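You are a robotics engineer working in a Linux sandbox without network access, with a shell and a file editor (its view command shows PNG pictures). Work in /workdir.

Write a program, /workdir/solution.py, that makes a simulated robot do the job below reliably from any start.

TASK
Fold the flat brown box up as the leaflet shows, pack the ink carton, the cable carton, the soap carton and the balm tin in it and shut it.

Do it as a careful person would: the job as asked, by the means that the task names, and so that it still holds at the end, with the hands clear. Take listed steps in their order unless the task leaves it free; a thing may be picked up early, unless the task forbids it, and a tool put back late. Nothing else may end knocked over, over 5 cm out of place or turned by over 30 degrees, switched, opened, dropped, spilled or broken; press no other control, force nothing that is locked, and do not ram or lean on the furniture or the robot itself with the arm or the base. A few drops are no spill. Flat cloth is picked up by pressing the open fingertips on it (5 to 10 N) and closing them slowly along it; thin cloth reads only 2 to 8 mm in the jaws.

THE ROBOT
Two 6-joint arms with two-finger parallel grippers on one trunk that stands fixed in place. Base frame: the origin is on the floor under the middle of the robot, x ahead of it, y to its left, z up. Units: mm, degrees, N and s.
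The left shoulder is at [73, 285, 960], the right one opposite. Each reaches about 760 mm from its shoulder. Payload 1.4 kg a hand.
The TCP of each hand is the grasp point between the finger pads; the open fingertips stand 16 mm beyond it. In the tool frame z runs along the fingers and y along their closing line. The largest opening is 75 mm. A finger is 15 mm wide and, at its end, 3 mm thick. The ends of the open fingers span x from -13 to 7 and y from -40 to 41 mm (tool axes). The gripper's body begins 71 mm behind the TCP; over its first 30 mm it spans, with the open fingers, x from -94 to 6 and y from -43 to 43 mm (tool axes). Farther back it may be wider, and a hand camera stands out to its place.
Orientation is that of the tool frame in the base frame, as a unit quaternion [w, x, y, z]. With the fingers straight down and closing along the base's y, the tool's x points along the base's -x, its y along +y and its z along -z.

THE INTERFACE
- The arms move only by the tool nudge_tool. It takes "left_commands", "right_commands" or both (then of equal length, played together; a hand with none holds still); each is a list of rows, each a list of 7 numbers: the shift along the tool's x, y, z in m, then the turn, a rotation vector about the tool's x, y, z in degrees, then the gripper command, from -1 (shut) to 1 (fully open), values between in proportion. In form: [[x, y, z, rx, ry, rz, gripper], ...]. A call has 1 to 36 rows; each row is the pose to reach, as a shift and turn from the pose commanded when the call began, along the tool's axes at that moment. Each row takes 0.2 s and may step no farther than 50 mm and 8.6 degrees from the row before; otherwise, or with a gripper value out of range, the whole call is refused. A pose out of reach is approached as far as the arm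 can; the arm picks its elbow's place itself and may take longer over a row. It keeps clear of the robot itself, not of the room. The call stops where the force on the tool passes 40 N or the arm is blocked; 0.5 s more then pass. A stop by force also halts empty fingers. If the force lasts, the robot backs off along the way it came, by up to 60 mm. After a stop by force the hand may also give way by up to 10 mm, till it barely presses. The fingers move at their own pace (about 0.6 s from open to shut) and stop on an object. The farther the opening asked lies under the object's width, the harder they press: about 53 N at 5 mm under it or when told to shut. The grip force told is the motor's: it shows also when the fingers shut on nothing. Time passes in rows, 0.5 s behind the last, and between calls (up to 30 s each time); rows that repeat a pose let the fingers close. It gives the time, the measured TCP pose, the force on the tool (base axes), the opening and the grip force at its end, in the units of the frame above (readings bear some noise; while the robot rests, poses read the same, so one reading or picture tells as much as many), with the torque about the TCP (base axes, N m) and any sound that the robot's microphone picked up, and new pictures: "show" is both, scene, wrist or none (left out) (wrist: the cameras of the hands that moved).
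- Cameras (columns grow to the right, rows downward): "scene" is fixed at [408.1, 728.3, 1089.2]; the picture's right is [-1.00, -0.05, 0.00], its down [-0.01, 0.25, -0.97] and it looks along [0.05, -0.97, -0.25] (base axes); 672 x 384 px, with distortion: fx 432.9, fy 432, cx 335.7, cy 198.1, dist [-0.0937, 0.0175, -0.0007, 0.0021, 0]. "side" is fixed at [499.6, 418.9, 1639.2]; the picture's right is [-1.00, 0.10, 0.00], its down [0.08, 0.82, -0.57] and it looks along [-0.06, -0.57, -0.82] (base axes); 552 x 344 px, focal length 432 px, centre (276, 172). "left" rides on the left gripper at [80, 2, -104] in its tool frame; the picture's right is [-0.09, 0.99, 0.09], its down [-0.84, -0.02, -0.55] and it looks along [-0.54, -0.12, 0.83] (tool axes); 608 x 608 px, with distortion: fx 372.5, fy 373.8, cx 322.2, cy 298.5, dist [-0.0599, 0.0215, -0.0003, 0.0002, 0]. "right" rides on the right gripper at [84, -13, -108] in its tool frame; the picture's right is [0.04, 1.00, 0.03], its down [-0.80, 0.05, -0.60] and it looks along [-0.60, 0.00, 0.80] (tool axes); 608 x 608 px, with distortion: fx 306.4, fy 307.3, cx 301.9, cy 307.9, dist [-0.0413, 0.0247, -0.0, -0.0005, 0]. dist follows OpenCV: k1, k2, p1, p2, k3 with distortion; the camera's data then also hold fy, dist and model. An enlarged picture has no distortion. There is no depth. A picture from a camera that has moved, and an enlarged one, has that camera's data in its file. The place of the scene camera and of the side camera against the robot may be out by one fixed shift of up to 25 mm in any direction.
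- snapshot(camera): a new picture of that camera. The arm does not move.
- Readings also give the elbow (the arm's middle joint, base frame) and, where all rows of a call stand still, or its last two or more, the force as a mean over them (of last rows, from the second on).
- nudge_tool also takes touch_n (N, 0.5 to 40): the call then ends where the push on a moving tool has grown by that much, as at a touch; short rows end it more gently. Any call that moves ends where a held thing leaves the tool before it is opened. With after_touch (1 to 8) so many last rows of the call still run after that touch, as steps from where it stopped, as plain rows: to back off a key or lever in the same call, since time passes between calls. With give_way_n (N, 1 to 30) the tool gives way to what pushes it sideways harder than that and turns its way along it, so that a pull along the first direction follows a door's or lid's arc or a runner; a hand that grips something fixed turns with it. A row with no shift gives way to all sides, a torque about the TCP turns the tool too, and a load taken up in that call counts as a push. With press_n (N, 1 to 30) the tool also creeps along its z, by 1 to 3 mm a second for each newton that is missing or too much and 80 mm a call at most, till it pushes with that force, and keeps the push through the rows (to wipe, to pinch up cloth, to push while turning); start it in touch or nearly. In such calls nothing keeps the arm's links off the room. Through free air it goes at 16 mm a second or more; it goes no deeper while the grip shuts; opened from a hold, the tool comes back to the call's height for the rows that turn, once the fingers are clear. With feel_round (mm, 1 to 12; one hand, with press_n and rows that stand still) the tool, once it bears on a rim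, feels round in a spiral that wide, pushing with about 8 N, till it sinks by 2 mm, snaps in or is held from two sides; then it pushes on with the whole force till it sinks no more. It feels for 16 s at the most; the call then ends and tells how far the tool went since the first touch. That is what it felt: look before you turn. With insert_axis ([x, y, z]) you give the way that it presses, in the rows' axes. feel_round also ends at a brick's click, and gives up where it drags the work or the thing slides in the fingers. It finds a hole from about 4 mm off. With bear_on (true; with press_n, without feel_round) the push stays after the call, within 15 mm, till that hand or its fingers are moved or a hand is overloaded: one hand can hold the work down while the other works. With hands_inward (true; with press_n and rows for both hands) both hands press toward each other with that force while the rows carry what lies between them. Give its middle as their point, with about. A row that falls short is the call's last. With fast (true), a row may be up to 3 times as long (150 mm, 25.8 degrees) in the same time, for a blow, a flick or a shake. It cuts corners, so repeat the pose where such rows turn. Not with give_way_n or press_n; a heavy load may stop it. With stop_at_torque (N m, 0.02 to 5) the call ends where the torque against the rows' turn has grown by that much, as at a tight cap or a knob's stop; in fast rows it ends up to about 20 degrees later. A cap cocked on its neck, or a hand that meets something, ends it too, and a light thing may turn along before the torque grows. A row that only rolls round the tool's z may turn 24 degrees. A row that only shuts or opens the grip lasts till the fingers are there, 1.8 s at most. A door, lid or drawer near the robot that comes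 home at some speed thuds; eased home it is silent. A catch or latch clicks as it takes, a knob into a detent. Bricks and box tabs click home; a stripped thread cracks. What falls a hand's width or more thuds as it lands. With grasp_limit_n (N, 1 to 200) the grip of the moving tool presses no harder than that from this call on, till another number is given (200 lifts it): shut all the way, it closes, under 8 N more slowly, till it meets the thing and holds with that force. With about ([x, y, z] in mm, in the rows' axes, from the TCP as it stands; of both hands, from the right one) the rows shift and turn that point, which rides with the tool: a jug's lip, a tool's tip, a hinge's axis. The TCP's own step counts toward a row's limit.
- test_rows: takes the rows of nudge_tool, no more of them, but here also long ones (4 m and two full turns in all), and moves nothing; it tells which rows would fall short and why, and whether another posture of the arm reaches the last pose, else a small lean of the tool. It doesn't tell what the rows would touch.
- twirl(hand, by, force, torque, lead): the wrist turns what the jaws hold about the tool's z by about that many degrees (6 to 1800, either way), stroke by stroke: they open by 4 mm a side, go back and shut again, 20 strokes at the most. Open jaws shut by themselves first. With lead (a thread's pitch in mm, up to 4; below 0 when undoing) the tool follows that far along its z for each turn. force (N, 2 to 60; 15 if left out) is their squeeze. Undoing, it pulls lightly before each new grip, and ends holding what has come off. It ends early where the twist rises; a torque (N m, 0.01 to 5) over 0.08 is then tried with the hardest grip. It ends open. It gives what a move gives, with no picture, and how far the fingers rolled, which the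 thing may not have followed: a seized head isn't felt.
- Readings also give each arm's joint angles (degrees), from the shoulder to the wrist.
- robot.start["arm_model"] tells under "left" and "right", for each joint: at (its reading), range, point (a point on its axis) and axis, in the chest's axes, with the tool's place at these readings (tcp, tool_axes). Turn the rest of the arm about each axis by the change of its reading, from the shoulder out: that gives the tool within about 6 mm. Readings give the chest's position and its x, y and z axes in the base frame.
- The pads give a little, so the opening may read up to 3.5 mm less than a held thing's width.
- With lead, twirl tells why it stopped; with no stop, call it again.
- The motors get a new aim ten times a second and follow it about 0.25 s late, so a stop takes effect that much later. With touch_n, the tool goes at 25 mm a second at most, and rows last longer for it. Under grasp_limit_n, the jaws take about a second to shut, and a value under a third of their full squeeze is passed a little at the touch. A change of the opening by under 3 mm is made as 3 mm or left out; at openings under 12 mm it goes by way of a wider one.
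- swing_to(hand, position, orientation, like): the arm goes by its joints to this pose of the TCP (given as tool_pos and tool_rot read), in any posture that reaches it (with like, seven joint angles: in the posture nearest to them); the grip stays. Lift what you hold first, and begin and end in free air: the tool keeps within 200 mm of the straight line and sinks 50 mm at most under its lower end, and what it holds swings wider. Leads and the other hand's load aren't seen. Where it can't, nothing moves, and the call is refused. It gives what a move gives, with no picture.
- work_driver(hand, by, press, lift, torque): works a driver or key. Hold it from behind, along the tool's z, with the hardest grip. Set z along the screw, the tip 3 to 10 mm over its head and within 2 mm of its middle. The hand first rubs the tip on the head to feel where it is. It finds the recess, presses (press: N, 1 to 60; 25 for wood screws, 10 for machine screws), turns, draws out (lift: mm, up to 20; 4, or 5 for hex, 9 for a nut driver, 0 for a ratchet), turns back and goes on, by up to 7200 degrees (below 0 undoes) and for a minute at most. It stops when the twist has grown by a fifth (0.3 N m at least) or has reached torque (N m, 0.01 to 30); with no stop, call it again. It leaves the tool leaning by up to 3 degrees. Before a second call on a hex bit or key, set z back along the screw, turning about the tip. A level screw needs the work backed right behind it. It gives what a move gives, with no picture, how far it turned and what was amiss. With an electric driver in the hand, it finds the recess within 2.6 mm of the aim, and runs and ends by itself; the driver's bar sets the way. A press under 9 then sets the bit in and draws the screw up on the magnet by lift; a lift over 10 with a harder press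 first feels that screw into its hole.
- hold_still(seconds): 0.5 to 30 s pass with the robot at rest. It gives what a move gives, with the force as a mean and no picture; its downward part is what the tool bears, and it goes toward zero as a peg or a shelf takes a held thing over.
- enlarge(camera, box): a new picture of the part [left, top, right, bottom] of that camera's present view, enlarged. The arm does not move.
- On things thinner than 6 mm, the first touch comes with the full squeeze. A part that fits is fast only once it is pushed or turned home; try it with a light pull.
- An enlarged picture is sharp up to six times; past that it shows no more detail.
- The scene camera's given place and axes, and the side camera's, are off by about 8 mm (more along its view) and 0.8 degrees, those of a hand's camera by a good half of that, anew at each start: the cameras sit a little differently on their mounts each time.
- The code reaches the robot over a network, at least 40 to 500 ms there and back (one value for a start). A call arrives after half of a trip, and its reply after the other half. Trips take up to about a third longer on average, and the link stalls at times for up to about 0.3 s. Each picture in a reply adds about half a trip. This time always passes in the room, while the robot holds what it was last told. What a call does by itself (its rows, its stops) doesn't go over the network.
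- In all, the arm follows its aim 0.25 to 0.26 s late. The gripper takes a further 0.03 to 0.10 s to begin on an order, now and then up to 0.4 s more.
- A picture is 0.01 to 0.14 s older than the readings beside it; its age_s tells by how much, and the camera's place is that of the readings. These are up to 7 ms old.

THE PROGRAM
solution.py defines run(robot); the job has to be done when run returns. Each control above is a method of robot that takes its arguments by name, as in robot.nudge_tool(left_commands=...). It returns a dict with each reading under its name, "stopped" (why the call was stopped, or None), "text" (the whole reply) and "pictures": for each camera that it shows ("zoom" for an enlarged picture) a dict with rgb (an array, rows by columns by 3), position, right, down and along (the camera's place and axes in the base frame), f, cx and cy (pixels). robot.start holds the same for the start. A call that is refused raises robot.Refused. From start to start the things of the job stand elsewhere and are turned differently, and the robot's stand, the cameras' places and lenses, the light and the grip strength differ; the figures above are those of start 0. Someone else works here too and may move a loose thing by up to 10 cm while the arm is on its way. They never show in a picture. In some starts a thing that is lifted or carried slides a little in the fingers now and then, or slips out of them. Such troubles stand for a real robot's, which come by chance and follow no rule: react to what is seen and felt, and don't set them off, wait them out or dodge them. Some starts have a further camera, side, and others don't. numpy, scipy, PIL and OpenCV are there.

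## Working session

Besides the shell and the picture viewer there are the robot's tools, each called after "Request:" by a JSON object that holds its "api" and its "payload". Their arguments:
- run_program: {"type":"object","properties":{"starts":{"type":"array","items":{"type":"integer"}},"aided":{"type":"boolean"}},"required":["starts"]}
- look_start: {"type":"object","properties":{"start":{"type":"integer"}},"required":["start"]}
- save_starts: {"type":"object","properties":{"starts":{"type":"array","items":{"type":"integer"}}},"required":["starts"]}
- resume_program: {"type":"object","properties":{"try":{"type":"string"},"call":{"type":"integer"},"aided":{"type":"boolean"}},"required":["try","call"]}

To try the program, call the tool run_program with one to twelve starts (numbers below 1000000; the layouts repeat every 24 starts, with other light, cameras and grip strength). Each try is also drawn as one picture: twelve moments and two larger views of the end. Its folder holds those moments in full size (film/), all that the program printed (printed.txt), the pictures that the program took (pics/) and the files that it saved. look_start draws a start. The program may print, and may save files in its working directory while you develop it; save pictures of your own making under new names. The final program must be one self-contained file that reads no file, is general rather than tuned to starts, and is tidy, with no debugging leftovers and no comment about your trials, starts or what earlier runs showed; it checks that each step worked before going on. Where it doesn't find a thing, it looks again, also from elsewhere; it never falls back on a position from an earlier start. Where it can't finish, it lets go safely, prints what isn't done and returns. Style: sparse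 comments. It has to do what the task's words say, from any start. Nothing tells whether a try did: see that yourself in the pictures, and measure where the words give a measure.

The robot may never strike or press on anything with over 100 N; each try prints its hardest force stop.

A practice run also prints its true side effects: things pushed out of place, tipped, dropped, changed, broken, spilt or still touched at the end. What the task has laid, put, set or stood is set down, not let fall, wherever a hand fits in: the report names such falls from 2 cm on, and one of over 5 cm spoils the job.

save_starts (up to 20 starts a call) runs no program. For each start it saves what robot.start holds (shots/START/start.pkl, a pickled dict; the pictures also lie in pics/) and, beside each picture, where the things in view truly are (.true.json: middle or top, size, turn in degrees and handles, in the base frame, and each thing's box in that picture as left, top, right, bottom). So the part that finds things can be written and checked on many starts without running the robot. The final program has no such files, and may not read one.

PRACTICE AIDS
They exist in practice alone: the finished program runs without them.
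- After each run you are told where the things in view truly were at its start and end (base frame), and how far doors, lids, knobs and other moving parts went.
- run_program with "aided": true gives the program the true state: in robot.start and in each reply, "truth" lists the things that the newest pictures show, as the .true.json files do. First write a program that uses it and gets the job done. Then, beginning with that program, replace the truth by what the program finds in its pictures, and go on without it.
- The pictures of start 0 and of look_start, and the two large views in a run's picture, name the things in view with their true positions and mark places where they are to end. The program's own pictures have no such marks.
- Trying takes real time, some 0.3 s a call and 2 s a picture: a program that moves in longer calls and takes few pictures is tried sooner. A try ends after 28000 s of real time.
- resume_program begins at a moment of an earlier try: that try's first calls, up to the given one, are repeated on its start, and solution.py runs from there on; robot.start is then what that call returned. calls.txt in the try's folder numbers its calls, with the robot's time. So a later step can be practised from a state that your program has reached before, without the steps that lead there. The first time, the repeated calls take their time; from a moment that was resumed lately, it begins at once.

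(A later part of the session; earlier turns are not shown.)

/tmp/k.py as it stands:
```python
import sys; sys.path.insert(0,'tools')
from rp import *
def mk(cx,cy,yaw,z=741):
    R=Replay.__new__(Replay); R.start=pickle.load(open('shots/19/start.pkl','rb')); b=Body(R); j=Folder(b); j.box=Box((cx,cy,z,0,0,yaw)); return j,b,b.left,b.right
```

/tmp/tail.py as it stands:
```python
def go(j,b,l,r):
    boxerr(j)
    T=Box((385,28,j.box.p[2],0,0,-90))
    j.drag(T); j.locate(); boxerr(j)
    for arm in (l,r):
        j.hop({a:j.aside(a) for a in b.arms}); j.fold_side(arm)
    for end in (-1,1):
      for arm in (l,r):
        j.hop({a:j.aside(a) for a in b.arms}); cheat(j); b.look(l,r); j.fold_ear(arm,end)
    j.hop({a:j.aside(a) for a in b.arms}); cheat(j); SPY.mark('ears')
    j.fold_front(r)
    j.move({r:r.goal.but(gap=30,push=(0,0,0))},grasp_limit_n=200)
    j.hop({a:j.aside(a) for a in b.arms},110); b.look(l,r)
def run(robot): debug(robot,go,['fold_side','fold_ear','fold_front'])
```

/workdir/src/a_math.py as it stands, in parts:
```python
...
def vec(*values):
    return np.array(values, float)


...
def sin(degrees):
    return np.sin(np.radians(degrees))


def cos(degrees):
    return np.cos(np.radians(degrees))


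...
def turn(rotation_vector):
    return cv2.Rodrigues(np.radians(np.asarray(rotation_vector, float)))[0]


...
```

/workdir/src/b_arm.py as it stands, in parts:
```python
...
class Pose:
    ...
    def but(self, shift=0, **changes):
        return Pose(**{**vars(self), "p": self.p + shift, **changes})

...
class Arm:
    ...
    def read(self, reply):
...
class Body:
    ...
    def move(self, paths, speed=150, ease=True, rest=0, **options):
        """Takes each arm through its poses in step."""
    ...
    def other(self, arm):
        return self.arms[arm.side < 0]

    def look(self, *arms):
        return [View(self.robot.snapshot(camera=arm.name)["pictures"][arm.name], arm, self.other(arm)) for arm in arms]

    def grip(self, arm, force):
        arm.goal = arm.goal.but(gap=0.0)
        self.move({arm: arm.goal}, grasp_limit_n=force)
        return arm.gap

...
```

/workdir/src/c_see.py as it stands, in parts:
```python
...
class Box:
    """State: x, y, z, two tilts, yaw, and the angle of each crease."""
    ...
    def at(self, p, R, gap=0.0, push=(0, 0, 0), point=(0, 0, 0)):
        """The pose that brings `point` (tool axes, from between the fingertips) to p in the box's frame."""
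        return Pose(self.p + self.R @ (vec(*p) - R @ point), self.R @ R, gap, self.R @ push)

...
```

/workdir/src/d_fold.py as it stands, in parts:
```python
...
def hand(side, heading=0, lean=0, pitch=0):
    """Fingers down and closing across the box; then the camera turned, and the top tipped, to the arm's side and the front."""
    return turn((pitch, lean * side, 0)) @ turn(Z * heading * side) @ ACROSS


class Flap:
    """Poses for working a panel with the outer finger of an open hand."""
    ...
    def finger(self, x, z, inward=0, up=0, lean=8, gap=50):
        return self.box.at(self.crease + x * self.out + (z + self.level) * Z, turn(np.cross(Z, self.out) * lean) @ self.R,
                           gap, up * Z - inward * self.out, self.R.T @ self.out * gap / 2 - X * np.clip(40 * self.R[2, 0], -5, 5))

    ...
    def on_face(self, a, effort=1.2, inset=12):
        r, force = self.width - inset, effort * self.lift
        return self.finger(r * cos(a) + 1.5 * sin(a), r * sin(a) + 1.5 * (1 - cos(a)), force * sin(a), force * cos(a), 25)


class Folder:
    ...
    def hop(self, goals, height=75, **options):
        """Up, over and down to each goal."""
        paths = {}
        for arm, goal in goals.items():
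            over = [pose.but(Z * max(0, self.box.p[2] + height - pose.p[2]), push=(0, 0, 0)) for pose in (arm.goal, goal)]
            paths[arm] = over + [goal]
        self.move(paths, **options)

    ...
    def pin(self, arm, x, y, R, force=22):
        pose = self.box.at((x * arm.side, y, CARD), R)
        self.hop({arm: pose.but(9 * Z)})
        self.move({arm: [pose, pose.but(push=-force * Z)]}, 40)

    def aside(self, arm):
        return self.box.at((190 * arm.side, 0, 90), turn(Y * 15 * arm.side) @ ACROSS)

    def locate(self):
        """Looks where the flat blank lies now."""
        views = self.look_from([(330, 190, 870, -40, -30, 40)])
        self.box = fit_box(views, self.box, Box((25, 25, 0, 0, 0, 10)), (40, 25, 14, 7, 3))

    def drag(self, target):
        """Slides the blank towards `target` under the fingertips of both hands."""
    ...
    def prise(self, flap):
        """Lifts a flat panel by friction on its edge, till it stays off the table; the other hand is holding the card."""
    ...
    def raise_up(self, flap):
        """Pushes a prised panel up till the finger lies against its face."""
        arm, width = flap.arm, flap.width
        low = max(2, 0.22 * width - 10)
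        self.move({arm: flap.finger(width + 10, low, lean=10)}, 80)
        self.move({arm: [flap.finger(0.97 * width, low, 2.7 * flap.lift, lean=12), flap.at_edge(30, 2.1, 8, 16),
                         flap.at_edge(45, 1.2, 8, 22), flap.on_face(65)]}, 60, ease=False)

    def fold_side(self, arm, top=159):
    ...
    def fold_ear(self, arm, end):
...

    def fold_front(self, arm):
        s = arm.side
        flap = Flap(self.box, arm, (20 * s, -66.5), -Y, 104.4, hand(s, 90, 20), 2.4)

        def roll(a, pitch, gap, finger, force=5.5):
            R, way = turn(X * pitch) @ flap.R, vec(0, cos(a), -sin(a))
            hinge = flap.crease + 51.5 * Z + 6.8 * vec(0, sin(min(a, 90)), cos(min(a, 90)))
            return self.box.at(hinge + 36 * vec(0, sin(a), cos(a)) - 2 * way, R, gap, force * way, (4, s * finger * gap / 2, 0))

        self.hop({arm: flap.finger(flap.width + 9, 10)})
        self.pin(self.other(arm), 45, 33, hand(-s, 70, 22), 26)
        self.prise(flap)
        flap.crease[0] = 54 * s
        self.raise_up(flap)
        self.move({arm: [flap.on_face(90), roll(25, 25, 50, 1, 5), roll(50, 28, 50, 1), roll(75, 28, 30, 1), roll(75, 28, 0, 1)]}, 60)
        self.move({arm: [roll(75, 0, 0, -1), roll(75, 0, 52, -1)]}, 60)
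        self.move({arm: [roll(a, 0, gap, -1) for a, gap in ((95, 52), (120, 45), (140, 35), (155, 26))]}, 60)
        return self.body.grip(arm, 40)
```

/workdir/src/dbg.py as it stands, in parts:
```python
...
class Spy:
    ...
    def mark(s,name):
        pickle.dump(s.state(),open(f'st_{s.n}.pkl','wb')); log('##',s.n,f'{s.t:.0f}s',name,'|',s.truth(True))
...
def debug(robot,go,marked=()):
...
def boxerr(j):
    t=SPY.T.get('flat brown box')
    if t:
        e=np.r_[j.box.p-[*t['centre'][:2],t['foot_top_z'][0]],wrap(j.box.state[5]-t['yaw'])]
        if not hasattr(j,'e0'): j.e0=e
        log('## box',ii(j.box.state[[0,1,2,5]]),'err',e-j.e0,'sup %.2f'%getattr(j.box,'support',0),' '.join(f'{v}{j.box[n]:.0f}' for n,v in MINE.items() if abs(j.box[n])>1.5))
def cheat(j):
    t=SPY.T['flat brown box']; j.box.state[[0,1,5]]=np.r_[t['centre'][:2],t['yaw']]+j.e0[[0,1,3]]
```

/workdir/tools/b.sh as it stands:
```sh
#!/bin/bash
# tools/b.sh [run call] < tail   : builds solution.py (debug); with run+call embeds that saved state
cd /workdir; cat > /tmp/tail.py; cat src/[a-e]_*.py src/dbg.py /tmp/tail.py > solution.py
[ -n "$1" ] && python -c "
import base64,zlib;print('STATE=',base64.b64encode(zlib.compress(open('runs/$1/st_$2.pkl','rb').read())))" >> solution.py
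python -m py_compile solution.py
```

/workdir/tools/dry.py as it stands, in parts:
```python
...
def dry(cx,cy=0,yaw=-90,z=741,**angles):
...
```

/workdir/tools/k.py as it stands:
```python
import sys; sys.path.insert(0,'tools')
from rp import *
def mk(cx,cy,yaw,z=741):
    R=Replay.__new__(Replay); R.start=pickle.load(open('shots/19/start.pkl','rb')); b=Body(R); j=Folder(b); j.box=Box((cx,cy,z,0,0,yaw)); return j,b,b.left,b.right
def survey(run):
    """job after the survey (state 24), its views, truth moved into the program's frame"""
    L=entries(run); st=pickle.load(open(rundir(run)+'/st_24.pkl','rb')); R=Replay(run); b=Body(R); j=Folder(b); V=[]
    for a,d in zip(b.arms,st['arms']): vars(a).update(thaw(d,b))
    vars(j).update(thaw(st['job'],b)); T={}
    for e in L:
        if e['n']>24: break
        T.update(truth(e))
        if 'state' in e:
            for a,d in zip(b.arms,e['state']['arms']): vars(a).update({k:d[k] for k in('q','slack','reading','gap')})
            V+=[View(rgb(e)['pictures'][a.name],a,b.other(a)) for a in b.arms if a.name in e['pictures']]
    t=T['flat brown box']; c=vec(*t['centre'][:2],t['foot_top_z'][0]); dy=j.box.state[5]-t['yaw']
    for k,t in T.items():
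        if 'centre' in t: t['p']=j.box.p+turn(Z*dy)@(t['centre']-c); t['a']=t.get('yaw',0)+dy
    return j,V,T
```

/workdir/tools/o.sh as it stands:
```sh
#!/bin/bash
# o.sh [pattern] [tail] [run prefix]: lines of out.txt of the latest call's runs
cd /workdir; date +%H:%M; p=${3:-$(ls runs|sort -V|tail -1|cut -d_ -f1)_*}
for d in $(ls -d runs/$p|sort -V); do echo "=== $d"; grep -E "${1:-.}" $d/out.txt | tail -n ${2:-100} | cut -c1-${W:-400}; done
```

Request:
{"api": "resume_program", "payload": {"try": "020_start19", "call": 24, "aided": true}}

```text
start 19: the program ran to its end; ended at 289 s after 95 calls; force stops 1, the hardest at 55 N; side effects: flat box is still touched; flat box roll is still touched; flat box inner is still touched; picture: runs/029_start19/film.png
truly, at the start (base frame, mm): flat brown box middle [431.0, 29.0, 742.0], turned -87.0 degrees; ink carton middle [458.0, 304.0, 750.0], turned -101.0 degrees; flat brown box inside top [433.0, 30.0, 744.0], turned -87.0 degrees; cable carton middle [485.0, -168.0, 749.0], turned -94.0 degrees; soap carton middle [331.0, 285.0, 750.0], turned -9.0 degrees; balm tin middle [356.0, -170.0, 750.0], turned -111.0 degrees; flat brown box right front ear middle [345.0, -96.0, 742.0], turned to -0.0 degrees (shut 90.0, open 0.0); flat brown box left front ear middle [333.0, 146.0, 742.0], turned to -0.0 degrees (shut 90.0, open 0.0); flat brown box inner wall middle [283.0, 22.0, 742.0], turned to -0.0 degrees (shut 90.0, open 0.0); flat brown box wall top middle [311.0, 24.0, 742.0], turned to -0.0 degrees (shut 90.0, open 0.0); flat brown box front wall middle [339.0, 25.0, 742.0], turned to -0.0 degrees (shut 90.0, open 0.0); flat brown box left side middle [425.0, 151.0, 742.0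], turned to 0.0 degrees (shut 90.0, open 0.0); flat brown box right side middle [437.0, -92.0, 742.0], turned to 0.0 degrees (shut 90.0, open 0.0); flat brown box left back ear middle [516.0, 155.0, 742.0], turned to 0.0 degrees (shut 90.0, open 0.0); flat brown box right back ear middle [528.0, -87.0, 742.0], turned to 0.0 degrees (shut 90.0, open 0.0); flat brown box back wall middle [523.0, 34.0, 742.0], turned to -0.0 degrees (shut 90.0, open 0.0)
truly, at the end (base frame, mm): flat brown box middle [401.0, 27.0, 742.0], turned -88.0 degrees; ink carton middle [458.0, 304.0, 750.0], turned -101.0 degrees; flat brown box inside top [403.0, 27.0, 744.0], turned -88.0 degrees; cable carton middle [485.0, -168.0, 749.0], turned -94.0 degrees; soap carton middle [331.0, 285.0, 750.0], turned -9.0 degrees; balm tin middle [356.0, -170.0, 750.0], turned -111.0 degrees; flat brown box left back ear middle [466.0, 98.0, 767.0], turned to 82.7 degrees (shut 90.0, open 0.0); flat brown box right front ear middle [340.0, -42.0, 768.0], turned to 88.9 degrees (shut 90.0, open 0.0); flat brown box left side middle [399.0, 124.0, 768.0], turned to 90.0 degrees (shut 90.0, open 0.0); flat brown box inner wall middle [356.0, 26.0, 791.0], turned to 8.4 degrees (shut 90.0, open 0.0); flat brown box wall top middle [328.0, 25.0, 792.0], turned to 95.2 degrees (shut 90.0, open 0.0); flat brown box front wall middle [330.0, 25.0, 767.0], turned to 78.2 degrees (shut 90.0, open 0.0); flat brown box right side middle [404.0, -69.0, 768.0], turned to 90.0 degrees (shut 90.0, open 0.0); flat brown box back wall middle [493.0, 30.0, 743.0], turned to 0.0 degrees (shut 90.0, open 0.0); flat brown box left front ear middle [336.0, 93.0, 768.0], turned to 88.9 degrees (shut 90.0, open 0.0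); flat brown box right back ear middle [470.0, -39.0, 767.0], turned to 82.8 degrees (shut 90.0, open 0.0)
truly, parts that move: flat brown box right front ear turns from 90 (shut) to 0 (open) degrees: -0 at the start, -51.7 to 145.6 on the way, 88.9 at the end; flat brown box left front ear turns from 90 (shut) to 0 (open) degrees: -0 at the start, -55.8 to 145.5 on the way, 88.9 at the end; flat brown box inner wall turns from 90 (shut) to 0 (open) degrees: -0 at the start, -0.8 to 14.4 on the way, 8.4 at the end; flat brown box wall top turns from 90 (shut) to 0 (open) degrees: -0 at the start, -0.4 to 95.2 on the way, 95.2 at the end; flat brown box front wall turns from 90 (shut) to 0 (open) degrees: -0 at the start, -0 to 89.7 on the way, 78.2 at the end; flat brown box left side turns from 90 (shut) to 0 (open) degrees: 0 at the start, 0 to 154.1 on the way, 90 at the end; flat brown box right side turns from 90 (shut) to 0 (open) degrees: 0 at the start, 0 to 153 on the way, 90 at the end; flat brown box left back ear turns from 90 (shut) to 0 (open) degrees: 0 at the start, -55.8 to 145.9 on the way, 82.7 at the end
exception
```

```bash
cd /workdir; tools/o.sh '^##|^4[23] ' 30; tools/o.sh '^[0-9]' 8 | sed 's/eBL.*eBR[0-9]*//'
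```

```text
09:42
=== runs/029_start19
## box 431,30,741,-87 err [0. 0. 0. 0.] sup 0.00 
## box 395,29,741,-89 err [-1.2 -0.7  0.  -0.1] sup 0.94 
42 fold_side/raise_up L -132,-1,3 d 0,-1,-1 f -1,1,5 g50 | 396,29,742,-88,0 SL12
43 fold_side/raise_up L -89,0,45 d 2,0,2 f 5,-1,-1 g50 | 396,29,742,-88,0 SL63
## 45 79s fold_side(left) | 396,29,742,-88,0 SL85 eFL-25 eBL-25
## 58 113s fold_side(right) | 397,28,742,-88,0 SL85 SR85 eFL-25 eFR-23 eBL-25 eBR-23
## 70 150s fold_ear(left,-1) | 399,29,742,-88,0 SL86 SR84 eFL82 eFR-23 eBL-23 eBR-23
## 82 186s fold_ear(right,-1) | 400,27,742,-88,0 SL86 SR85 eFL82 eFR82 eBL-23 eBR-23
## 94 219s fold_ear(left,1) | 403,28,742,-88,0 SL86 SR85 eFL82 eFR82 eBL83 eBR-23
## 106 251s fold_ear(right,1) | 401,25,742,-88,0 SL86 SR85 eFL82 eFR82 eBL83 eBR83
## 107 254s ears | 401,27,743,-89,0 SL86 SR85 eFL82 eFR82 eBL83 eBR83
## > 119 fold_front stopped in row 5 (right hand): the force on the tool passed its limit at 55 N (the readings are from after the stop); the commande
## EXC <run_path>.Failed: a move was cut short: stopped in row 5 (right hand): the force on the tool passed its limit at 55 N (the readings are from after the stop); the commanded pose is now the measured one [('go', 1037), ('w', 1013), ('fold_front', 944), ('move', 262)]
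## 119 288s end | 401,27,742,-88,0 SL90 SR90 eFL89 eFR89 eBL83 eBR83 F78 T95 I8
09:42
=== runs/029_start19
112 fold_front/prise L -51,26,-3 d -6,-7,-6 f -2,-3,-14 g0 R 19,-141,2 d 4,5,0 f 0,7,-3 g51 | 401,27,742,-89,0 SL86 SR85 eFL82 eFR82 
113 fold_front/prise R 18,-115,63 d 3,12,2 f 0,5,0 g51 | 401,27,742,-89,0 SL86 SR85 eFL82 eFR82  F17 T25 I14
114 fold_front/prise R 17,-157,32 d 2,0,-1 f 0,0,2 g51 | 401,27,742,-88,0 SL86 SR85 eFL82 eFR82  F2 T9
115 fold_front/raise_up R 49,-159,16 d 0,-2,0 f -1,1,-5 g51 | 401,27,742,-88,0 SL86 SR85 eFL82 eFR82  F2 T9
116 fold_front/raise_up R 47,-83,97 d -3,2,4 f -1,5,-4 g51 | 401,27,742,-88,0 SL85 SR85 eFL83 eFR82  F48 T23 I10
117 fold_front R 50,-25,67 d 0,2,1 f -1,2,-8 g0 | 401,27,742,-88,0 SL84 SR84 eFL97 eFR97  F90 T66 I10
118 fold_front R 50,-42,66 d 0,9,0 f 0,-1,-2 g50 | 401,27,742,-88,0 SL85 SR85 eFL95 eFR95  F89 T67 I11
119 fold_front R 51,-55,52 d 1,1,30 f -17,1,-76 g32 | 401,27,742,-88,0 SL90 SR90 eFL89 eFR89  F78 T95 I8
```

```bash
cd /workdir; python - <<'E'
p='/workdir/src/d_fold.py'; s=open(p).read()
i=s.index("        def roll(a, pitch")
s=s[:i]+'''        def roll(a, pitch, gap, finger):
            R, way = turn(X * pitch) @ flap.R, vec(0, cos(a), -sin(a))
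            hinge = flap.crease + 51.5 * Z + 6.8 * vec(0, sin(min(a, 90)), cos(min(a, 90)))
            return self.box.at(hinge + 36 * vec(0, sin(a), cos(a)) - 2 * way, R, gap, 5.5 * vec(0, max(way[1], 0.2), way[2]),
                               (4, s * finger * gap / 2, 0))

        self.hop({arm: flap.finger(flap.width + 9, 10)})
        self.pin(self.other(arm), 45, 33, hand(-s, 70, 22), 26)
        self.prise(flap)
        flap.crease[0] = 54 * s
        self.raise_up(flap)
        self.move({arm: [flap.on_face(90), roll(25, 25, 50, 1), roll(50, 28, 50, 1), roll(80, 25, 30, 1), roll(80, 25, 0, 1)]}, 60)
        self.move({arm: [roll(80, 0, 0, -1), roll(80, 0, 74, -1)]}, 60)
        self.move({arm: [roll(85, 20, 74, -1), roll(90, 18, 48, -1)]}, 60)
        self.move({arm: [roll(110, 5, 43, -1), roll(130, 0, 38, -1)]}, 60)
        self.move({arm: [roll(145, 0, 31, -1), roll(157, 0, 24, -1)]}, 60)
        return self.body.grip(arm, 40)
'''
s=s.replace("top=159","top=163")
open(p,'w').write(s)
E
tools/b.sh 029_start19 107 <<'E'
def go(j,b,l,r):
    j.fold_front(r)
    j.move({r:r.goal.but(gap=30,push=(0,0,0))},grasp_limit_n=200)
    j.hop({a:j.aside(a) for a in b.arms},110); b.look(l,r)
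def run(robot): debug(robot,go,['fold_side','fold_ear','fold_front'])
E
```

```text
(no output)
```

Request:
{"api": "resume_program", "payload": {"try": "029_start19", "call": 107, "aided": true}}

```text
start 19: the program ran to its end; ended at 303 s after 19 calls; force stops 0; side effects: none; picture: runs/030_start19/film.png
truly, at the start (base frame, mm): flat brown box middle [431.0, 29.0, 742.0], turned -87.0 degrees; ink carton middle [458.0, 304.0, 750.0], turned -101.0 degrees; flat brown box inside top [433.0, 30.0, 744.0], turned -87.0 degrees; cable carton middle [485.0, -168.0, 749.0], turned -94.0 degrees; soap carton middle [331.0, 285.0, 750.0], turned -9.0 degrees; balm tin middle [356.0, -170.0, 750.0], turned -111.0 degrees; flat brown box right front ear middle [345.0, -96.0, 742.0], turned to -0.0 degrees (shut 90.0, open 0.0); flat brown box left front ear middle [333.0, 146.0, 742.0], turned to -0.0 degrees (shut 90.0, open 0.0); flat brown box inner wall middle [283.0, 22.0, 742.0], turned to -0.0 degrees (shut 90.0, open 0.0); flat brown box wall top middle [311.0, 24.0, 742.0], turned to -0.0 degrees (shut 90.0, open 0.0); flat brown box front wall middle [339.0, 25.0, 742.0], turned to -0.0 degrees (shut 90.0, open 0.0); flat brown box left side middle [425.0, 151.0, 742.0], turned to 0.0 degrees (shut 90.0, open 0.0); flat brown box right side middle [437.0, -92.0, 742.0], turned to 0.0 degrees (shut 90.0, open 0.0); flat brown box left back ear middle [516.0, 155.0, 742.0], turned to 0.0 degrees (shut 90.0, open 0.0); flat brown box right back ear middle [528.0, -87.0, 742.0], turned to 0.0 degrees (shut 90.0, open 0.0); flat brown box back wall middle [523.0, 34.0, 742.0], turned to -0.0 degrees (shut 90.0, open 0.0)
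truly, at the end (base frame, mm): flat brown box middle [419.0, 40.0, 743.0], turned -83.0 degrees; ink carton middle [458.0, 304.0, 750.0], turned -101.0 degrees; flat brown box inside top [421.0, 40.0, 744.0], turned -83.0 degrees; cable carton middle [485.0, -168.0, 749.0], turned -94.0 degrees; soap carton middle [331.0, 285.0, 750.0], turned -9.0 degrees; balm tin middle [356.0, -170.0, 750.0], turned -111.0 degrees; flat brown box left side middle [408.0, 139.0, 767.0], turned to 82.4 degrees (shut 90.0, open 0.0); flat brown box right side middle [431.0, -64.0, 766.0], turned to 71.8 degrees (shut 90.0, open 0.0); flat brown box right front ear middle [358.0, -45.0, 775.0], turned to 76.3 degrees (shut 90.0, open 0.0); flat brown box left front ear middle [344.0, 103.0, 771.0], turned to 82.4 degrees (shut 90.0, open 0.0); flat brown box left back ear middle [477.0, 119.0, 771.0], turned to 82.5 degrees (shut 90.0, open 0.0); flat brown box right back ear middle [495.0, -30.0, 775.0], turned to 82.5 degrees (shut 90.0, open 0.0); flat brown box inner wall middle [319.0, 28.0, 810.0], turned to 1.4 degrees (shut 90.0, open 0.0); flat brown box wall top middle [319.0, 28.0, 782.0], turned to 44.1 degrees (shut 90.0, open 0.0); flat brown box front wall middle [336.0, 30.0, 761.0], turned to 46.2 degrees (shut 90.0, open 0.0); flat brown box left lid wing middle [586.0, 171.0, 743.0], turned to 0.1 degrees (shut 90.0, open 0.0)
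truly, parts that move: flat brown box right front ear turns from 90 (shut) to 0 (open) degrees: -0 at the start, -51.7 to 145.6 on the way, 76.3 at the end; flat brown box left front ear turns from 90 (shut) to 0 (open) degrees: -0 at the start, -55.8 to 145.5 on the way, 82.4 at the end; flat brown box inner wall turns from 90 (shut) to 0 (open) degrees: -0 at the start, -0.3 to 14.1 on the way, 1.4 at the end; flat brown box wall top turns from 90 (shut) to 0 (open) degrees: -0 at the start, -0 to 73.3 on the way, 44.1 at the end; flat brown box front wall turns from 90 (shut) to 0 (open) degrees: -0 at the start, -0 to 85.8 on the way, 46.2 at the end; flat brown box left side turns from 90 (shut) to 0 (open) degrees: 0 at the start, 0 to 154.1 on the way, 82.4 at the end; flat brown box right side turns from 90 (shut) to 0 (open) degrees: 0 at the start, 0 to 153 on the way, 71.8 at the end; flat brown box left back ear turns from 90 (shut) to 0 (open) degrees: 0 at the start, -55.8 to 145.9 on the way, 82.5 at the end
```

```bash
cd /workdir; tools/o.sh '.' 14 | sed 's/eBL.*eBR[0-9]*//'
```

```text
09:47
=== runs/030_start19
113 fold_front/prise R 20,-116,63 d 4,12,1 f -1,5,0 g51 | 401,27,742,-89,0 SL86 SR85 eFL82 eFR82  F18 T24 I14
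114 fold_front/prise R 16,-156,33 d 1,0,-1 f 1,-1,3 g51 | 401,27,742,-89,0 SL86 SR85 eFL82 eFR82  F4 T8
115 fold_front/raise_up R 49,-159,16 d 0,-2,0 f -1,1,-4 g51 | 401,27,742,-89,0 SL86 SR85 eFL82 eFR82  F4 T8
116 fold_front/raise_up R 47,-81,98 d -3,4,4 f -1,5,-5 g51 | 401,27,742,-88,0 SL85 SR85 eFL83 eFR83  F51 T20 I10
117 fold_front R 49,-24,64 d -1,1,2 f 1,0,-4 g0 | 401,27,742,-88,0 SL85 SR85 eFL92 eFR92  F86 T73 I12
118 fold_front R 55,-63,59 d 5,-1,-3 f 0,0,-1 g73 | 401,27,742,-88,0 SL86 SR85 eFL82 eFR82  F43 T50 I2
119 fold_front R 62,-60,39 d 12,-13,-9 f -1,2,-2 g50 | 401,27,742,-88,0 SL84 SR84 eFL85 eFR84  F61 T44
120 fold_front R 56,-56,29 d 6,-6,-3 f 0,1,1 g38 | 401,27,742,-88,0 SL83 SR83 eFL87 eFR87  F77 T44
121 fold_front R 58,-71,20 d 8,-16,-1 f -1,3,-2 g26 | 401,27,742,-88,0 SL83 SR83 eFL85 eFR85  F64 T55 I2
122 fold_front/grip R 60,-71,22 d 9,-15,2 f -3,3,-10 g20 | 401,27,742,-88,0 SL83 SR77 eFL86 eFR84  F69 T45
## 122 294s fold_front(right) | 401,27,742,-88,0 SL83 SR77 eFL86 eFR84  F69 T45
123  R 57,-70,20 d 7,-15,0 f 0,2,1 g30 | 401,27,742,-88,0 SL83 SR72 eFL85 eFR82  F64 T55 I2
124 hop L -188,-1,89 d 2,-1,-1 f -1,1,3 g0 R 190,-2,89 d 0,-2,-1 f 0,0,0 g0 | 419,40,743,-83,0 SL82 SR72 eFL82 eFR76  F46 T44
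## 126 302s end | 419,40,743,-83,0 SL82 SR72 eFL82 eFR76  F46 T44
```

```bash
cd /workdir
python - <<'E'
p='/workdir/src/d_fold.py'; s=open(p).read()
i=s.index("    def fold_front(")
s=s[:i]+'''    def raise_front(self, arm):
        s = arm.side
        flap = Flap(self.box, arm, (20 * s, -66.5), -Y, 104.4, hand(s, 90, 20), 2.4)
        self.hop({arm: flap.finger(flap.width + 9, 10)})
        self.pin(self.other(arm), 45, 33, hand(-s, 70, 22), 26)
        self.prise(flap)
        flap.crease[0] = 54 * s
        self.raise_up(flap)
        over = [flap.finger(-40 * sin(a) + 2, 52 + 40 * cos(a), 5 * cos(a), -5 * sin(a), 25) for a in (25, 50, 70)]
        self.move({arm: [flap.on_face(90), *over]}, 60, rest=10)
        self.move({arm: [flap.finger(0, 88, lean=20), flap.finger(30, 90), flap.finger(55, 112)]}, 80)

    def roll_front(self, arm):
        s = arm.side

        def pose(y, z, pitch, gap, forward, down):
            return self.box.at((54 * s, y, z), turn(X * pitch) @ hand(s, 90, 20), gap, (0, forward, -down), (4, s * gap / 2, 0))

        self.move({arm: [pose(-165, 105, 10, 50, 0, 0), pose(-163, 55, 22, 50, 0, 0)]})
        self.move({arm: [pose(-109, 48, 38, 50, 2.5, 1), pose(-78, 40, 42, 50, 3.5, 3)]}, 60)
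        self.move({arm: [pose(-69, 40, 35, 46, 3.5, 5)]}, 60)
        self.move({arm: [pose(-68, 40, 15, 43, 3, 6), pose(-68, 40, 0, 41, 3, 6)]}, 60)
        self.move({arm: [pose(-68, 29, 0, 35, 2, 5), pose(-68, 20, 0, 24, 1, 4)]}, 40)
        return self.body.grip(arm, 40)
'''
open(p,'w').write(s)
E
tools/b.sh 029_start19 107 <<'E'
def go(j,b,l,r):
    j.raise_front(r); j.roll_front(r)
    j.move({r:r.goal.but(gap=30,push=(0,0,0))},grasp_limit_n=200)
    j.hop({a:j.aside(a) for a in b.arms},110); b.look(l,r)
def run(robot): debug(robot,go,['raise_front','roll_front'])
E
cat > /tmp/t2.py <<'E'
import sys; sys.path.insert(0,'tools')
from dry import *
j,b,l,r=dry(392,10,z=730,S=88,e=83)
j.raise_front(r); j.roll_front(r)
E
python /tmp/t2.py | tail -8
```

```text
10 raise_front r:42plat gap 17 body-fB 
11 raise_front r:49J3 gap 29 body-fB 
12 roll_front r:19plat  
13 roll_front r:17plat  Rf:eFR=8
14 roll_front r:31plat  Rf:eFR=0
15 roll_front r:38plat gap 21 body-fB Rf:eFR=0
16 roll_front r:45J3 gap 22 body-fB Rf:eFR=0
17 roll_front/grip r:46J3 gap 28 body-body Rf:eFR=0
```

Request:
{"api": "resume_program", "payload": {"try": "029_start19", "call": 107, "aided": true}}

```text
start 19: the program ran to its end; ended at 308 s after 21 calls; force stops 0; side effects: flat box front is still touched; flat box inner is still touched; picture: runs/031_start19/film.png
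truly, at the start (base frame, mm): flat brown box middle [431.0, 29.0, 742.0], turned -87.0 degrees; ink carton middle [458.0, 304.0, 750.0], turned -101.0 degrees; flat brown box inside top [433.0, 30.0, 744.0], turned -87.0 degrees; cable carton middle [485.0, -168.0, 749.0], turned -94.0 degrees; soap carton middle [331.0, 285.0, 750.0], turned -9.0 degrees; balm tin middle [356.0, -170.0, 750.0], turned -111.0 degrees; flat brown box right front ear middle [345.0, -96.0, 742.0], turned to -0.0 degrees (shut 90.0, open 0.0); flat brown box left front ear middle [333.0, 146.0, 742.0], turned to -0.0 degrees (shut 90.0, open 0.0); flat brown box inner wall middle [283.0, 22.0, 742.0], turned to -0.0 degrees (shut 90.0, open 0.0); flat brown box wall top middle [311.0, 24.0, 742.0], turned to -0.0 degrees (shut 90.0, open 0.0); flat brown box front wall middle [339.0, 25.0, 742.0], turned to -0.0 degrees (shut 90.0, open 0.0); flat brown box left side middle [425.0, 151.0, 742.0], turned to 0.0 degrees (shut 90.0, open 0.0); flat brown box right side middle [437.0, -92.0, 742.0], turned to 0.0 degrees (shut 90.0, open 0.0); flat brown box left back ear middle [516.0, 155.0, 742.0], turned to 0.0 degrees (shut 90.0, open 0.0); flat brown box right back ear middle [528.0, -87.0, 742.0], turned to 0.0 degrees (shut 90.0, open 0.0); flat brown box back wall middle [523.0, 34.0, 742.0], turned to -0.0 degrees (shut 90.0, open 0.0)
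truly, at the end (base frame, mm): flat brown box middle [448.0, -214.0, 777.0], turned -175.0 degrees; ink carton middle [458.0, 304.0, 750.0], turned -101.0 degrees; flat brown box inside top [448.0, -216.0, 778.0], turned -175.0 degrees; cable carton middle [485.0, -168.0, 749.0], turned -93.0 degrees; soap carton middle [331.0, 285.0, 750.0], turned -9.0 degrees; balm tin middle [356.0, -170.0, 750.0], turned -111.0 degrees; flat brown box right front ear middle [389.0, -165.0, 836.0], turned to 90.0 degrees (shut 90.0, open 0.0); flat brown box wall top middle [462.0, -165.0, 841.0], turned to 58.9 degrees (shut 90.0, open 0.0); flat brown box inner wall middle [455.0, -162.0, 819.0], turned to 120.5 degrees (shut 90.0, open 0.0); flat brown box front wall middle [454.0, -156.0, 817.0], turned to 90.5 degrees (shut 90.0, open 0.0); flat brown box right side middle [362.0, -228.0, 828.0], turned to 88.2 degrees (shut 90.0, open 0.0); flat brown box left front ear middle [519.0, -153.0, 798.0], turned to 90.0 degrees (shut 90.0, open 0.0); flat brown box right back ear middle [390.0, -291.0, 804.0], turned to 82.4 degrees (shut 90.0, open 0.0); flat brown box left side middle [548.0, -211.0, 773.0], turned to 88.2 degrees (shut 90.0, open 0.0); flat brown box back wall middle [449.0, -303.0, 754.0], turned to -0.9 degrees (shut 90.0, open 0.0); flat brown box left back ear middle [523.0, -279.0, 765.0], turned to 82.3 degrees (shut 90.0, open 0.0)
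truly, parts that move: flat brown box right front ear turns from 90 (shut) to 0 (open) degrees: -0 at the start, -0 to 106 on the way, 90 at the end; flat brown box left front ear turns from 90 (shut) to 0 (open) degrees: -0 at the start, -0 to 106.5 on the way, 90 at the end; flat brown box inner wall turns from 90 (shut) to 0 (open) degrees: -0 at the start, -0.5 to 120.6 on the way, 120.5 at the end; flat brown box wall top turns from 90 (shut) to 0 (open) degrees: -0 at the start, -0.2 to 64.9 on the way, 58.9 at the end; flat brown box front wall turns from 90 (shut) to 0 (open) degrees: -0 at the start, -0 to 92.3 on the way, 90.5 at the end; flat brown box left side turns from 90 (shut) to 0 (open) degrees: 0 at the start, 0 to 88.2 on the way, 88.2 at the end; flat brown box right side turns from 90 (shut) to 0 (open) degrees: 0 at the start, 0 to 88.2 on the way, 88.2 at the end; flat brown box left back ear turns from 90 (shut) to 0 (open) degrees: 0 at the start, 0 to 82.7 on the way, 82.3 at the end
```

```bash
cd /workdir; tools/o.sh '.' 16 | sed 's/eBL.*eBR[0-9]*//'
```

```text
09:50
=== runs/031_start19
114 raise_front/prise R 16,-156,32 d 1,0,-1 f 1,-1,4 g51 | 401,27,742,-88,0 SL86 SR85 eFL82 eFR82  F4 T7
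115 raise_front/raise_up R 49,-158,16 d 0,-1,1 f -1,1,-3 g51 | 401,27,742,-88,0 SL86 SR85 eFL82 eFR82  F4 T7
116 raise_front/raise_up R 47,-81,98 d -3,4,4 f 0,3,-1 g51 | 401,27,742,-88,0 SL85 SR84 eFL83 eFR83  F51 T19 I9
117 raise_front R 46,-3,79 d -3,6,5 f 0,0,-4 g50 | 401,27,742,-88,0 SL84 SR84 eFL98 eFR98  F91 T59 I13
118 raise_front R 52,-96,114 d 3,1,0 f -1,0,-1 g51 | 401,27,742,-88,0 SL84 SR84 eFL82 eFR82  F49 T30
## 118 288s raise_front(right) | 401,27,742,-88,0 SL84 SR84 eFL82 eFR82  F49 T30
119 roll_front R 52,-142,65 d 1,-2,-1 f -1,2,-3 g51 | 401,27,742,-88,0 SL84 SR84 eFL82 eFR82  F49 T30
120 roll_front R 56,-65,53 d 6,-4,-5 f -1,5,-3 g50 | 401,27,742,-88,0 SL82 SR82 eFL103 eFR103  F92 T48 I4
121 roll_front R 56,-54,51 d 5,-3,-3 f -2,6,-8 g47 | 402,27,742,-88,0 SL82 SR82 eFL106 eFR106  F92 T62 I8
122 roll_front R 53,-43,48 d 3,4,7 f -4,4,-21 g40 | 402,28,742,-88,0 SL83 SR83 eFL102 eFR102  F92 T37 I62
123 roll_front R 52,-53,21 d 2,3,-1 f 0,0,-1 g22 | 402,28,742,-88,0 SL87 SR87 eFL91 eFR91  F90 T61 I98
124 roll_front/grip R 53,-58,19 d 3,-2,-2 f 1,1,1 g9 | 402,28,742,-88,0 SL88 SR88 eFL90 eFR90  F90 T65 I115
## 124 300s roll_front(right) | 402,28,742,-88,0 SL88 SR88 eFL90 eFR90  F90 T65 I115
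125  R 50,-52,19 d 0,4,-2 f 1,-1,7 g29 | 402,28,742,-88,0 SL88 SR88 eFL89 eFR89  F88 T56 I98
126 hop L -189,-1,89 d 1,-1,-1 f 0,0,2 g0 R 191,2,90 d 1,2,0 f -2,-1,-5 g8 | 447,-214,777,-175,22 SL88 SR88 eFL90 eFR90  F90 T59 I121
## 128 308s end | 448,-214,777,-175,22 SL88 SR88 eFL90 eFR90  F90 T59 I120
```

```bash
cd /workdir; sed -i 's/top=163/top=165/' src/d_fold.py
tools/b.sh 020_start19 24 <<'E'
def go(j,b,l,r):
    boxerr(j)
    T=Box((385,28,j.box.p[2],0,0,-90))
    j.drag(T); j.locate(); boxerr(j)
    for arm in (l,r):
        j.hop({a:j.aside(a) for a in b.arms}); j.fold_side(arm)
    for end in (-1,1):
      for arm in (l,r):
        j.hop({a:j.aside(a) for a in b.arms}); cheat(j); j.fold_ear(arm,end)
    j.hop({a:j.aside(a) for a in b.arms}); cheat(j); SPY.mark('ears')
    j.raise_front(r); j.roll_front(r)
    j.move({r:r.goal.but(gap=60,push=(0,0,0))},grasp_limit_n=200)
    j.hop({r:j.aside(r).but(gap=60)},110)
def run(robot): debug(robot,go,['fold_side','raise_front','roll_front'])
E
```

```text
(no output)
```

Request:
{"api": "resume_program", "payload": {"try": "020_start19", "call": 24, "aided": true}}

```text
start 19: the program ran to its end; ended at 305 s after 94 calls; force stops 0; side effects: flat box is still touched; picture: runs/032_start19/film.png
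truly, at the start (base frame, mm): flat brown box middle [431.0, 29.0, 742.0], turned -87.0 degrees; ink carton middle [458.0, 304.0, 750.0], turned -101.0 degrees; flat brown box inside top [433.0, 30.0, 744.0], turned -87.0 degrees; cable carton middle [485.0, -168.0, 749.0], turned -94.0 degrees; soap carton middle [331.0, 285.0, 750.0], turned -9.0 degrees; balm tin middle [356.0, -170.0, 750.0], turned -111.0 degrees; flat brown box right front ear middle [345.0, -96.0, 742.0], turned to -0.0 degrees (shut 90.0, open 0.0); flat brown box left front ear middle [333.0, 146.0, 742.0], turned to -0.0 degrees (shut 90.0, open 0.0); flat brown box inner wall middle [283.0, 22.0, 742.0], turned to -0.0 degrees (shut 90.0, open 0.0); flat brown box wall top middle [311.0, 24.0, 742.0], turned to -0.0 degrees (shut 90.0, open 0.0); flat brown box front wall middle [339.0, 25.0, 742.0], turned to -0.0 degrees (shut 90.0, open 0.0); flat brown box left side middle [425.0, 151.0, 742.0], turned to 0.0 degrees (shut 90.0, open 0.0); flat brown box right side middle [437.0, -92.0, 742.0], turned to 0.0 degrees (shut 90.0, open 0.0); flat brown box left back ear middle [516.0, 155.0, 742.0], turned to 0.0 degrees (shut 90.0, open 0.0); flat brown box right back ear middle [528.0, -87.0, 742.0], turned to 0.0 degrees (shut 90.0, open 0.0); flat brown box back wall middle [523.0, 34.0, 742.0], turned to -0.0 degrees (shut 90.0, open 0.0)
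truly, at the end (base frame, mm): flat brown box middle [400.0, 26.0, 742.0], turned -88.0 degrees; ink carton middle [458.0, 304.0, 750.0], turned -101.0 degrees; flat brown box inside top [402.0, 26.0, 744.0], turned -88.0 degrees; cable carton middle [485.0, -168.0, 749.0], turned -94.0 degrees; soap carton middle [331.0, 285.0, 750.0], turned -9.0 degrees; balm tin middle [356.0, -170.0, 750.0], turned -111.0 degrees; flat brown box left back ear middle [464.0, 99.0, 768.0], turned to 83.2 degrees (shut 90.0, open 0.0); flat brown box left side middle [396.0, 124.0, 768.0], turned to 88.1 degrees (shut 90.0, open 0.0); flat brown box back wall middle [492.0, 30.0, 743.0], turned to 0.0 degrees (shut 90.0, open 0.0); flat brown box left front ear middle [332.0, 91.0, 768.0], turned to 85.9 degrees (shut 90.0, open 0.0); flat brown box front wall middle [318.0, 23.0, 762.0], turned to 51.8 degrees (shut 90.0, open 0.0); flat brown box right side middle [405.0, -71.0, 768.0], turned to 88.1 degrees (shut 90.0, open 0.0); flat brown box inner wall middle [323.0, 23.0, 803.0], turned to 58.6 degrees (shut 90.0, open 0.0); flat brown box right back ear middle [470.0, -40.0, 768.0], turned to 83.1 degrees (shut 90.0, open 0.0); flat brown box wall top middle [303.0, 22.0, 785.0], turned to 35.1 degrees (shut 90.0, open 0.0); flat brown box right front ear middle [338.0, -45.0, 768.0], turned to 85.9 degrees (shut 90.0, open 0.0)
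truly, parts that move: flat brown box right front ear turns from 90 (shut) to 0 (open) degrees: -0 at the start, -71.4 to 143.3 on the way, 85.9 at the end; flat brown box left front ear turns from 90 (shut) to 0 (open) degrees: -0 at the start, -71.8 to 142.7 on the way, 85.9 at the end; flat brown box inner wall turns from 90 (shut) to 0 (open) degrees: -0 at the start, -1 to 113.5 on the way, 58.6 at the end; flat brown box wall top turns from 90 (shut) to 0 (open) degrees: -0 at the start, -0.1 to 66.4 on the way, 35.1 at the end; flat brown box front wall turns from 90 (shut) to 0 (open) degrees: -0 at the start, -0 to 91.3 on the way, 51.8 at the end; flat brown box left side turns from 90 (shut) to 0 (open) degrees: 0 at the start, 0 to 158.9 on the way, 88.1 at the end; flat brown box right side turns from 90 (shut) to 0 (open) degrees: 0 at the start, 0 to 158.8 on the way, 88.1 at the end; flat brown box left back ear turns from 90 (shut) to 0 (open) degrees: 0 at the start, -71.7 to 146.8 on the way, 83.2 at the end
```

```bash
cd /workdir; tools/o.sh '^##|^4[34] ' 30; tools/o.sh '^[0-9]' 11 | sed 's/eBL.*eBR[0-9]*//'
```

```text
09:56
=== runs/032_start19
## box 431,30,741,-87 err [0. 0. 0. 0.] sup 0.00 
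## box 395,29,741,-89 err [-1.7 -0.9  0.  -0.2] sup 0.93 
43 fold_side L -37,2,25 d 1,2,3 f 3,-1,-8 g50 | 396,29,742,-88,0 SL159 eFL-72 eBL-72
44 fold_side L -101,-1,51 d -1,-1,-1 f 1,0,-1 g50 | 396,29,742,-88,0 SL88 eFL-36 eBL-36
## 44 78s fold_side(left) | 396,29,742,-88,0 SL88 eFL-36 eBL-36
## 57 112s fold_side(right) | 397,27,742,-88,0 SL88 SR88 eFL-36 eFR-36 eBL-36 eBR-36
## 98 252s ears | 400,26,742,-88,0 SL89 SR89 eFL81 eFR81 eBL83 eBR83
## 110 286s raise_front(right) | 400,26,742,-88,0 SL85 SR85 eFL83 eFR83 eBL83 eBR83 F49 T31
## 116 298s roll_front(right) | 400,26,742,-88,0 SL88 SR88 eFL90 eFR90 eBL83 eBR83 F90 T66 I114
## 118 305s end | 400,26,742,-88,0 SL88 SR88 eFL86 eFR86 eBL83 eBR83 F52 T35 I59
09:56
=== runs/032_start19
108 raise_front/raise_up R 47,-80,97 d -2,5,4 f 1,1,3 g50 | 400,26,742,-88,0 SL85 SR86 eFL82 eFR83  F46 T29 I11
109 raise_front R 47,-2,78 d -3,7,4 f 2,-3,1 g50 | 400,26,742,-88,0 SL85 SR85 eFL96 eFR96  F91 T61 I13
110 raise_front R 52,-97,113 d 2,0,-1 f 0,0,1 g50 | 400,26,742,-88,0 SL85 SR85 eFL83 eFR83  F49 T31
111 roll_front R 52,-141,63 d 2,-1,-2 f 2,-3,7 g50 | 400,26,742,-88,0 SL85 SR85 eFL83 eFR83  F49 T31
112 roll_front R 56,-64,53 d 6,-3,-5 f 0,0,1 g50 | 400,26,742,-88,0 SL83 SR83 eFL96 eFR96  F91 T50 I5
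113 roll_front R 54,-54,51 d 4,-3,-3 f -1,5,-8 g47 | 400,26,742,-88,0 SL83 SR83 eFL99 eFR99  F91 T60 I11
114 roll_front R 52,-43,40 d 2,5,-1 f 0,2,-3 g41 | 400,26,742,-88,0 SL85 SR85 eFL94 eFR94  F91 T51 I64
115 roll_front R 52,-54,20 d 2,2,-1 f 1,0,2 g22 | 400,26,742,-88,0 SL87 SR87 eFL91 eFR91  F90 T63 I97
116 roll_front/grip R 53,-59,19 d 3,-3,-2 f 1,1,1 g9 | 400,26,742,-88,0 SL88 SR88 eFL90 eFR90  F90 T66 I114
117  R 51,-52,19 d 0,4,-2 f 2,-2,8 g58 | 400,26,742,-88,0 SL88 SR88 eFL89 eFR89  F84 T49 I85
118 hop R 190,0,89 d 0,0,-1 f 0,0,1 g58 | 400,26,742,-88,0 SL88 SR88 eFL86 eFR86  F52 T35 I59
```

```bash
cd /workdir; tools/b.sh 032_start19 116 <<'E'
def go(j,b,l,r):
    p=j.box.at((-55,-63,54),hand(-1,0,18))
    j.hop({l:p.but(12*Z)})
    j.move({l:[p,p.but(push=-20*Z)]},40)
    b.grip(r,10)
    j.move({r:r.goal.but(gap=13,push=(0,0,0))},grasp_limit_n=200)
    j.move({r:r.goal.but(gap=18,push=(0,0,0))})
    j.move({l:p.but(20*Z)})
    j.move({r:r.goal.but(gap=60,push=(0,0,0))})
    j.hop({r:j.aside(r).but(gap=60)},110)
def run(robot): debug(robot,go,[])
E
```

```text
(no output)
```

Request:
{"api": "resume_program", "payload": {"try": "032_start19", "call": 116, "aided": true}}

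```text
start 19: the program ran to its end; ended at 320 s after 8 calls; force stops 0; side effects: none; picture: runs/033_start19/film.png
truly, at the start (base frame, mm): flat brown box middle [431.0, 29.0, 742.0], turned -87.0 degrees; ink carton middle [458.0, 304.0, 750.0], turned -101.0 degrees; flat brown box inside top [433.0, 30.0, 744.0], turned -87.0 degrees; cable carton middle [485.0, -168.0, 749.0], turned -94.0 degrees; soap carton middle [331.0, 285.0, 750.0], turned -9.0 degrees; balm tin middle [356.0, -170.0, 750.0], turned -111.0 degrees; flat brown box right front ear middle [345.0, -96.0, 742.0], turned to -0.0 degrees (shut 90.0, open 0.0); flat brown box left front ear middle [333.0, 146.0, 742.0], turned to -0.0 degrees (shut 90.0, open 0.0); flat brown box inner wall middle [283.0, 22.0, 742.0], turned to -0.0 degrees (shut 90.0, open 0.0); flat brown box wall top middle [311.0, 24.0, 742.0], turned to -0.0 degrees (shut 90.0, open 0.0); flat brown box front wall middle [339.0, 25.0, 742.0], turned to -0.0 degrees (shut 90.0, open 0.0); flat brown box left side middle [425.0, 151.0, 742.0], turned to 0.0 degrees (shut 90.0, open 0.0); flat brown box right side middle [437.0, -92.0, 742.0], turned to 0.0 degrees (shut 90.0, open 0.0); flat brown box left back ear middle [516.0, 155.0, 742.0], turned to 0.0 degrees (shut 90.0, open 0.0); flat brown box right back ear middle [528.0, -87.0, 742.0], turned to 0.0 degrees (shut 90.0, open 0.0); flat brown box back wall middle [523.0, 34.0, 742.0], turned to -0.0 degrees (shut 90.0, open 0.0)
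truly, at the end (base frame, mm): flat brown box middle [414.0, 29.0, 742.0], turned -89.0 degrees; ink carton middle [458.0, 304.0, 750.0], turned -101.0 degrees; flat brown box inside top [416.0, 29.0, 744.0], turned -89.0 degrees; cable carton middle [485.0, -168.0, 749.0], turned -94.0 degrees; soap carton middle [331.0, 285.0, 750.0], turned -9.0 degrees; balm tin middle [356.0, -170.0, 750.0], turned -111.0 degrees; flat brown box left front ear middle [347.0, 96.0, 768.0], turned to 86.0 degrees (shut 90.0, open 0.0); flat brown box inner wall middle [340.0, 27.0, 798.0], turned to 67.5 degrees (shut 90.0, open 0.0); flat brown box wall top middle [317.0, 27.0, 785.0], turned to 38.7 degrees (shut 90.0, open 0.0); flat brown box front wall middle [332.0, 27.0, 762.0], turned to 51.9 degrees (shut 90.0, open 0.0); flat brown box left side middle [412.0, 127.0, 768.0], turned to 88.2 degrees (shut 90.0, open 0.0); flat brown box right side middle [417.0, -68.0, 768.0], turned to 88.1 degrees (shut 90.0, open 0.0); flat brown box right front ear middle [351.0, -40.0, 768.0], turned to 85.9 degrees (shut 90.0, open 0.0); flat brown box left back ear middle [479.0, 100.0, 768.0], turned to 83.0 degrees (shut 90.0, open 0.0); flat brown box right back ear middle [483.0, -38.0, 768.0], turned to 82.8 degrees (shut 90.0, open 0.0); flat brown box back wall middle [506.0, 32.0, 742.0], turned to -0.0 degrees (shut 90.0, open 0.0)
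truly, parts that move: flat brown box right front ear turns from 90 (shut) to 0 (open) degrees: -0 at the start, -71.4 to 143.3 on the way, 85.9 at the end; flat brown box left front ear turns from 90 (shut) to 0 (open) degrees: -0 at the start, -71.8 to 142.7 on the way, 86 at the end; flat brown box inner wall turns from 90 (shut) to 0 (open) degrees: -0 at the start, -1 to 114.1 on the way, 67.5 at the end; flat brown box wall top turns from 90 (shut) to 0 (open) degrees: -0 at the start, -0.1 to 69 on the way, 38.7 at the end; flat brown box front wall turns from 90 (shut) to 0 (open) degrees: -0 at the start, -0 to 91.3 on the way, 51.9 at the end; flat brown box left side turns from 90 (shut) to 0 (open) degrees: 0 at the start, 0 to 158.9 on the way, 88.2 at the end; flat brown box right side turns from 90 (shut) to 0 (open) degrees: 0 at the start, 0 to 158.8 on the way, 88.1 at the end; flat brown box left back ear turns from 90 (shut) to 0 (open) degrees: 0 at the start, -71.7 to 146.8 on the way, 83 at the end
```

```bash
cd /workdir; tools/o.sh . 14 | sed 's/eBL.*eBR[0-9]*//'
```

```text
10:02
=== runs/033_start19
117 hop L -54,-63,65 d 1,0,-1 f 0,0,1 g0 | 402,27,742,-88,0 SL88 SR88 eFL90 eFR90  F90 T66 I114
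118  L -57,-64,51 d -2,-1,-3 f -2,1,-15 g0 | 402,27,742,-88,0 SL88 SR88 eFL90 eFR90  F90 T66 I114
119 grip R 52,-57,19 d 2,-1,-3 f 1,1,0 g9 | 402,27,742,-88,0 SL88 SR88 eFL90 eFR90  F90 T66 I114
120  R 51,-57,18 d 1,-1,-4 f 2,-1,9 g12 | 402,27,742,-88,0 SL88 SR88 eFL90 eFR90  F90 T69 I107
121  R 51,-58,17 d 1,-2,-4 f 2,-1,10 g18 | 402,27,742,-88,0 SL88 SR88 eFL90 eFR90  F90 T69 I106
122  L -58,-63,73 d -3,0,-1 f 1,0,0 g0 | 403,28,742,-90,0 SL88 SR88 eFL90 eFR90  F89 T66 I101
123  R 50,-56,18 d 0,0,-3 f 2,-1,8 g61 | 410,28,743,-89,0 SL88 SR88 eFL86 eFR86  F54 T39 I68
124 hop R 189,-1,88 d -1,-1,-2 f 1,0,3 g61 | 414,29,742,-89,0 SL88 SR88 eFL86 eFR86  F52 T39 I68
## 124 320s end | 414,29,742,-89,0 SL88 SR88 eFL86 eFR86  F52 T39 I68
```

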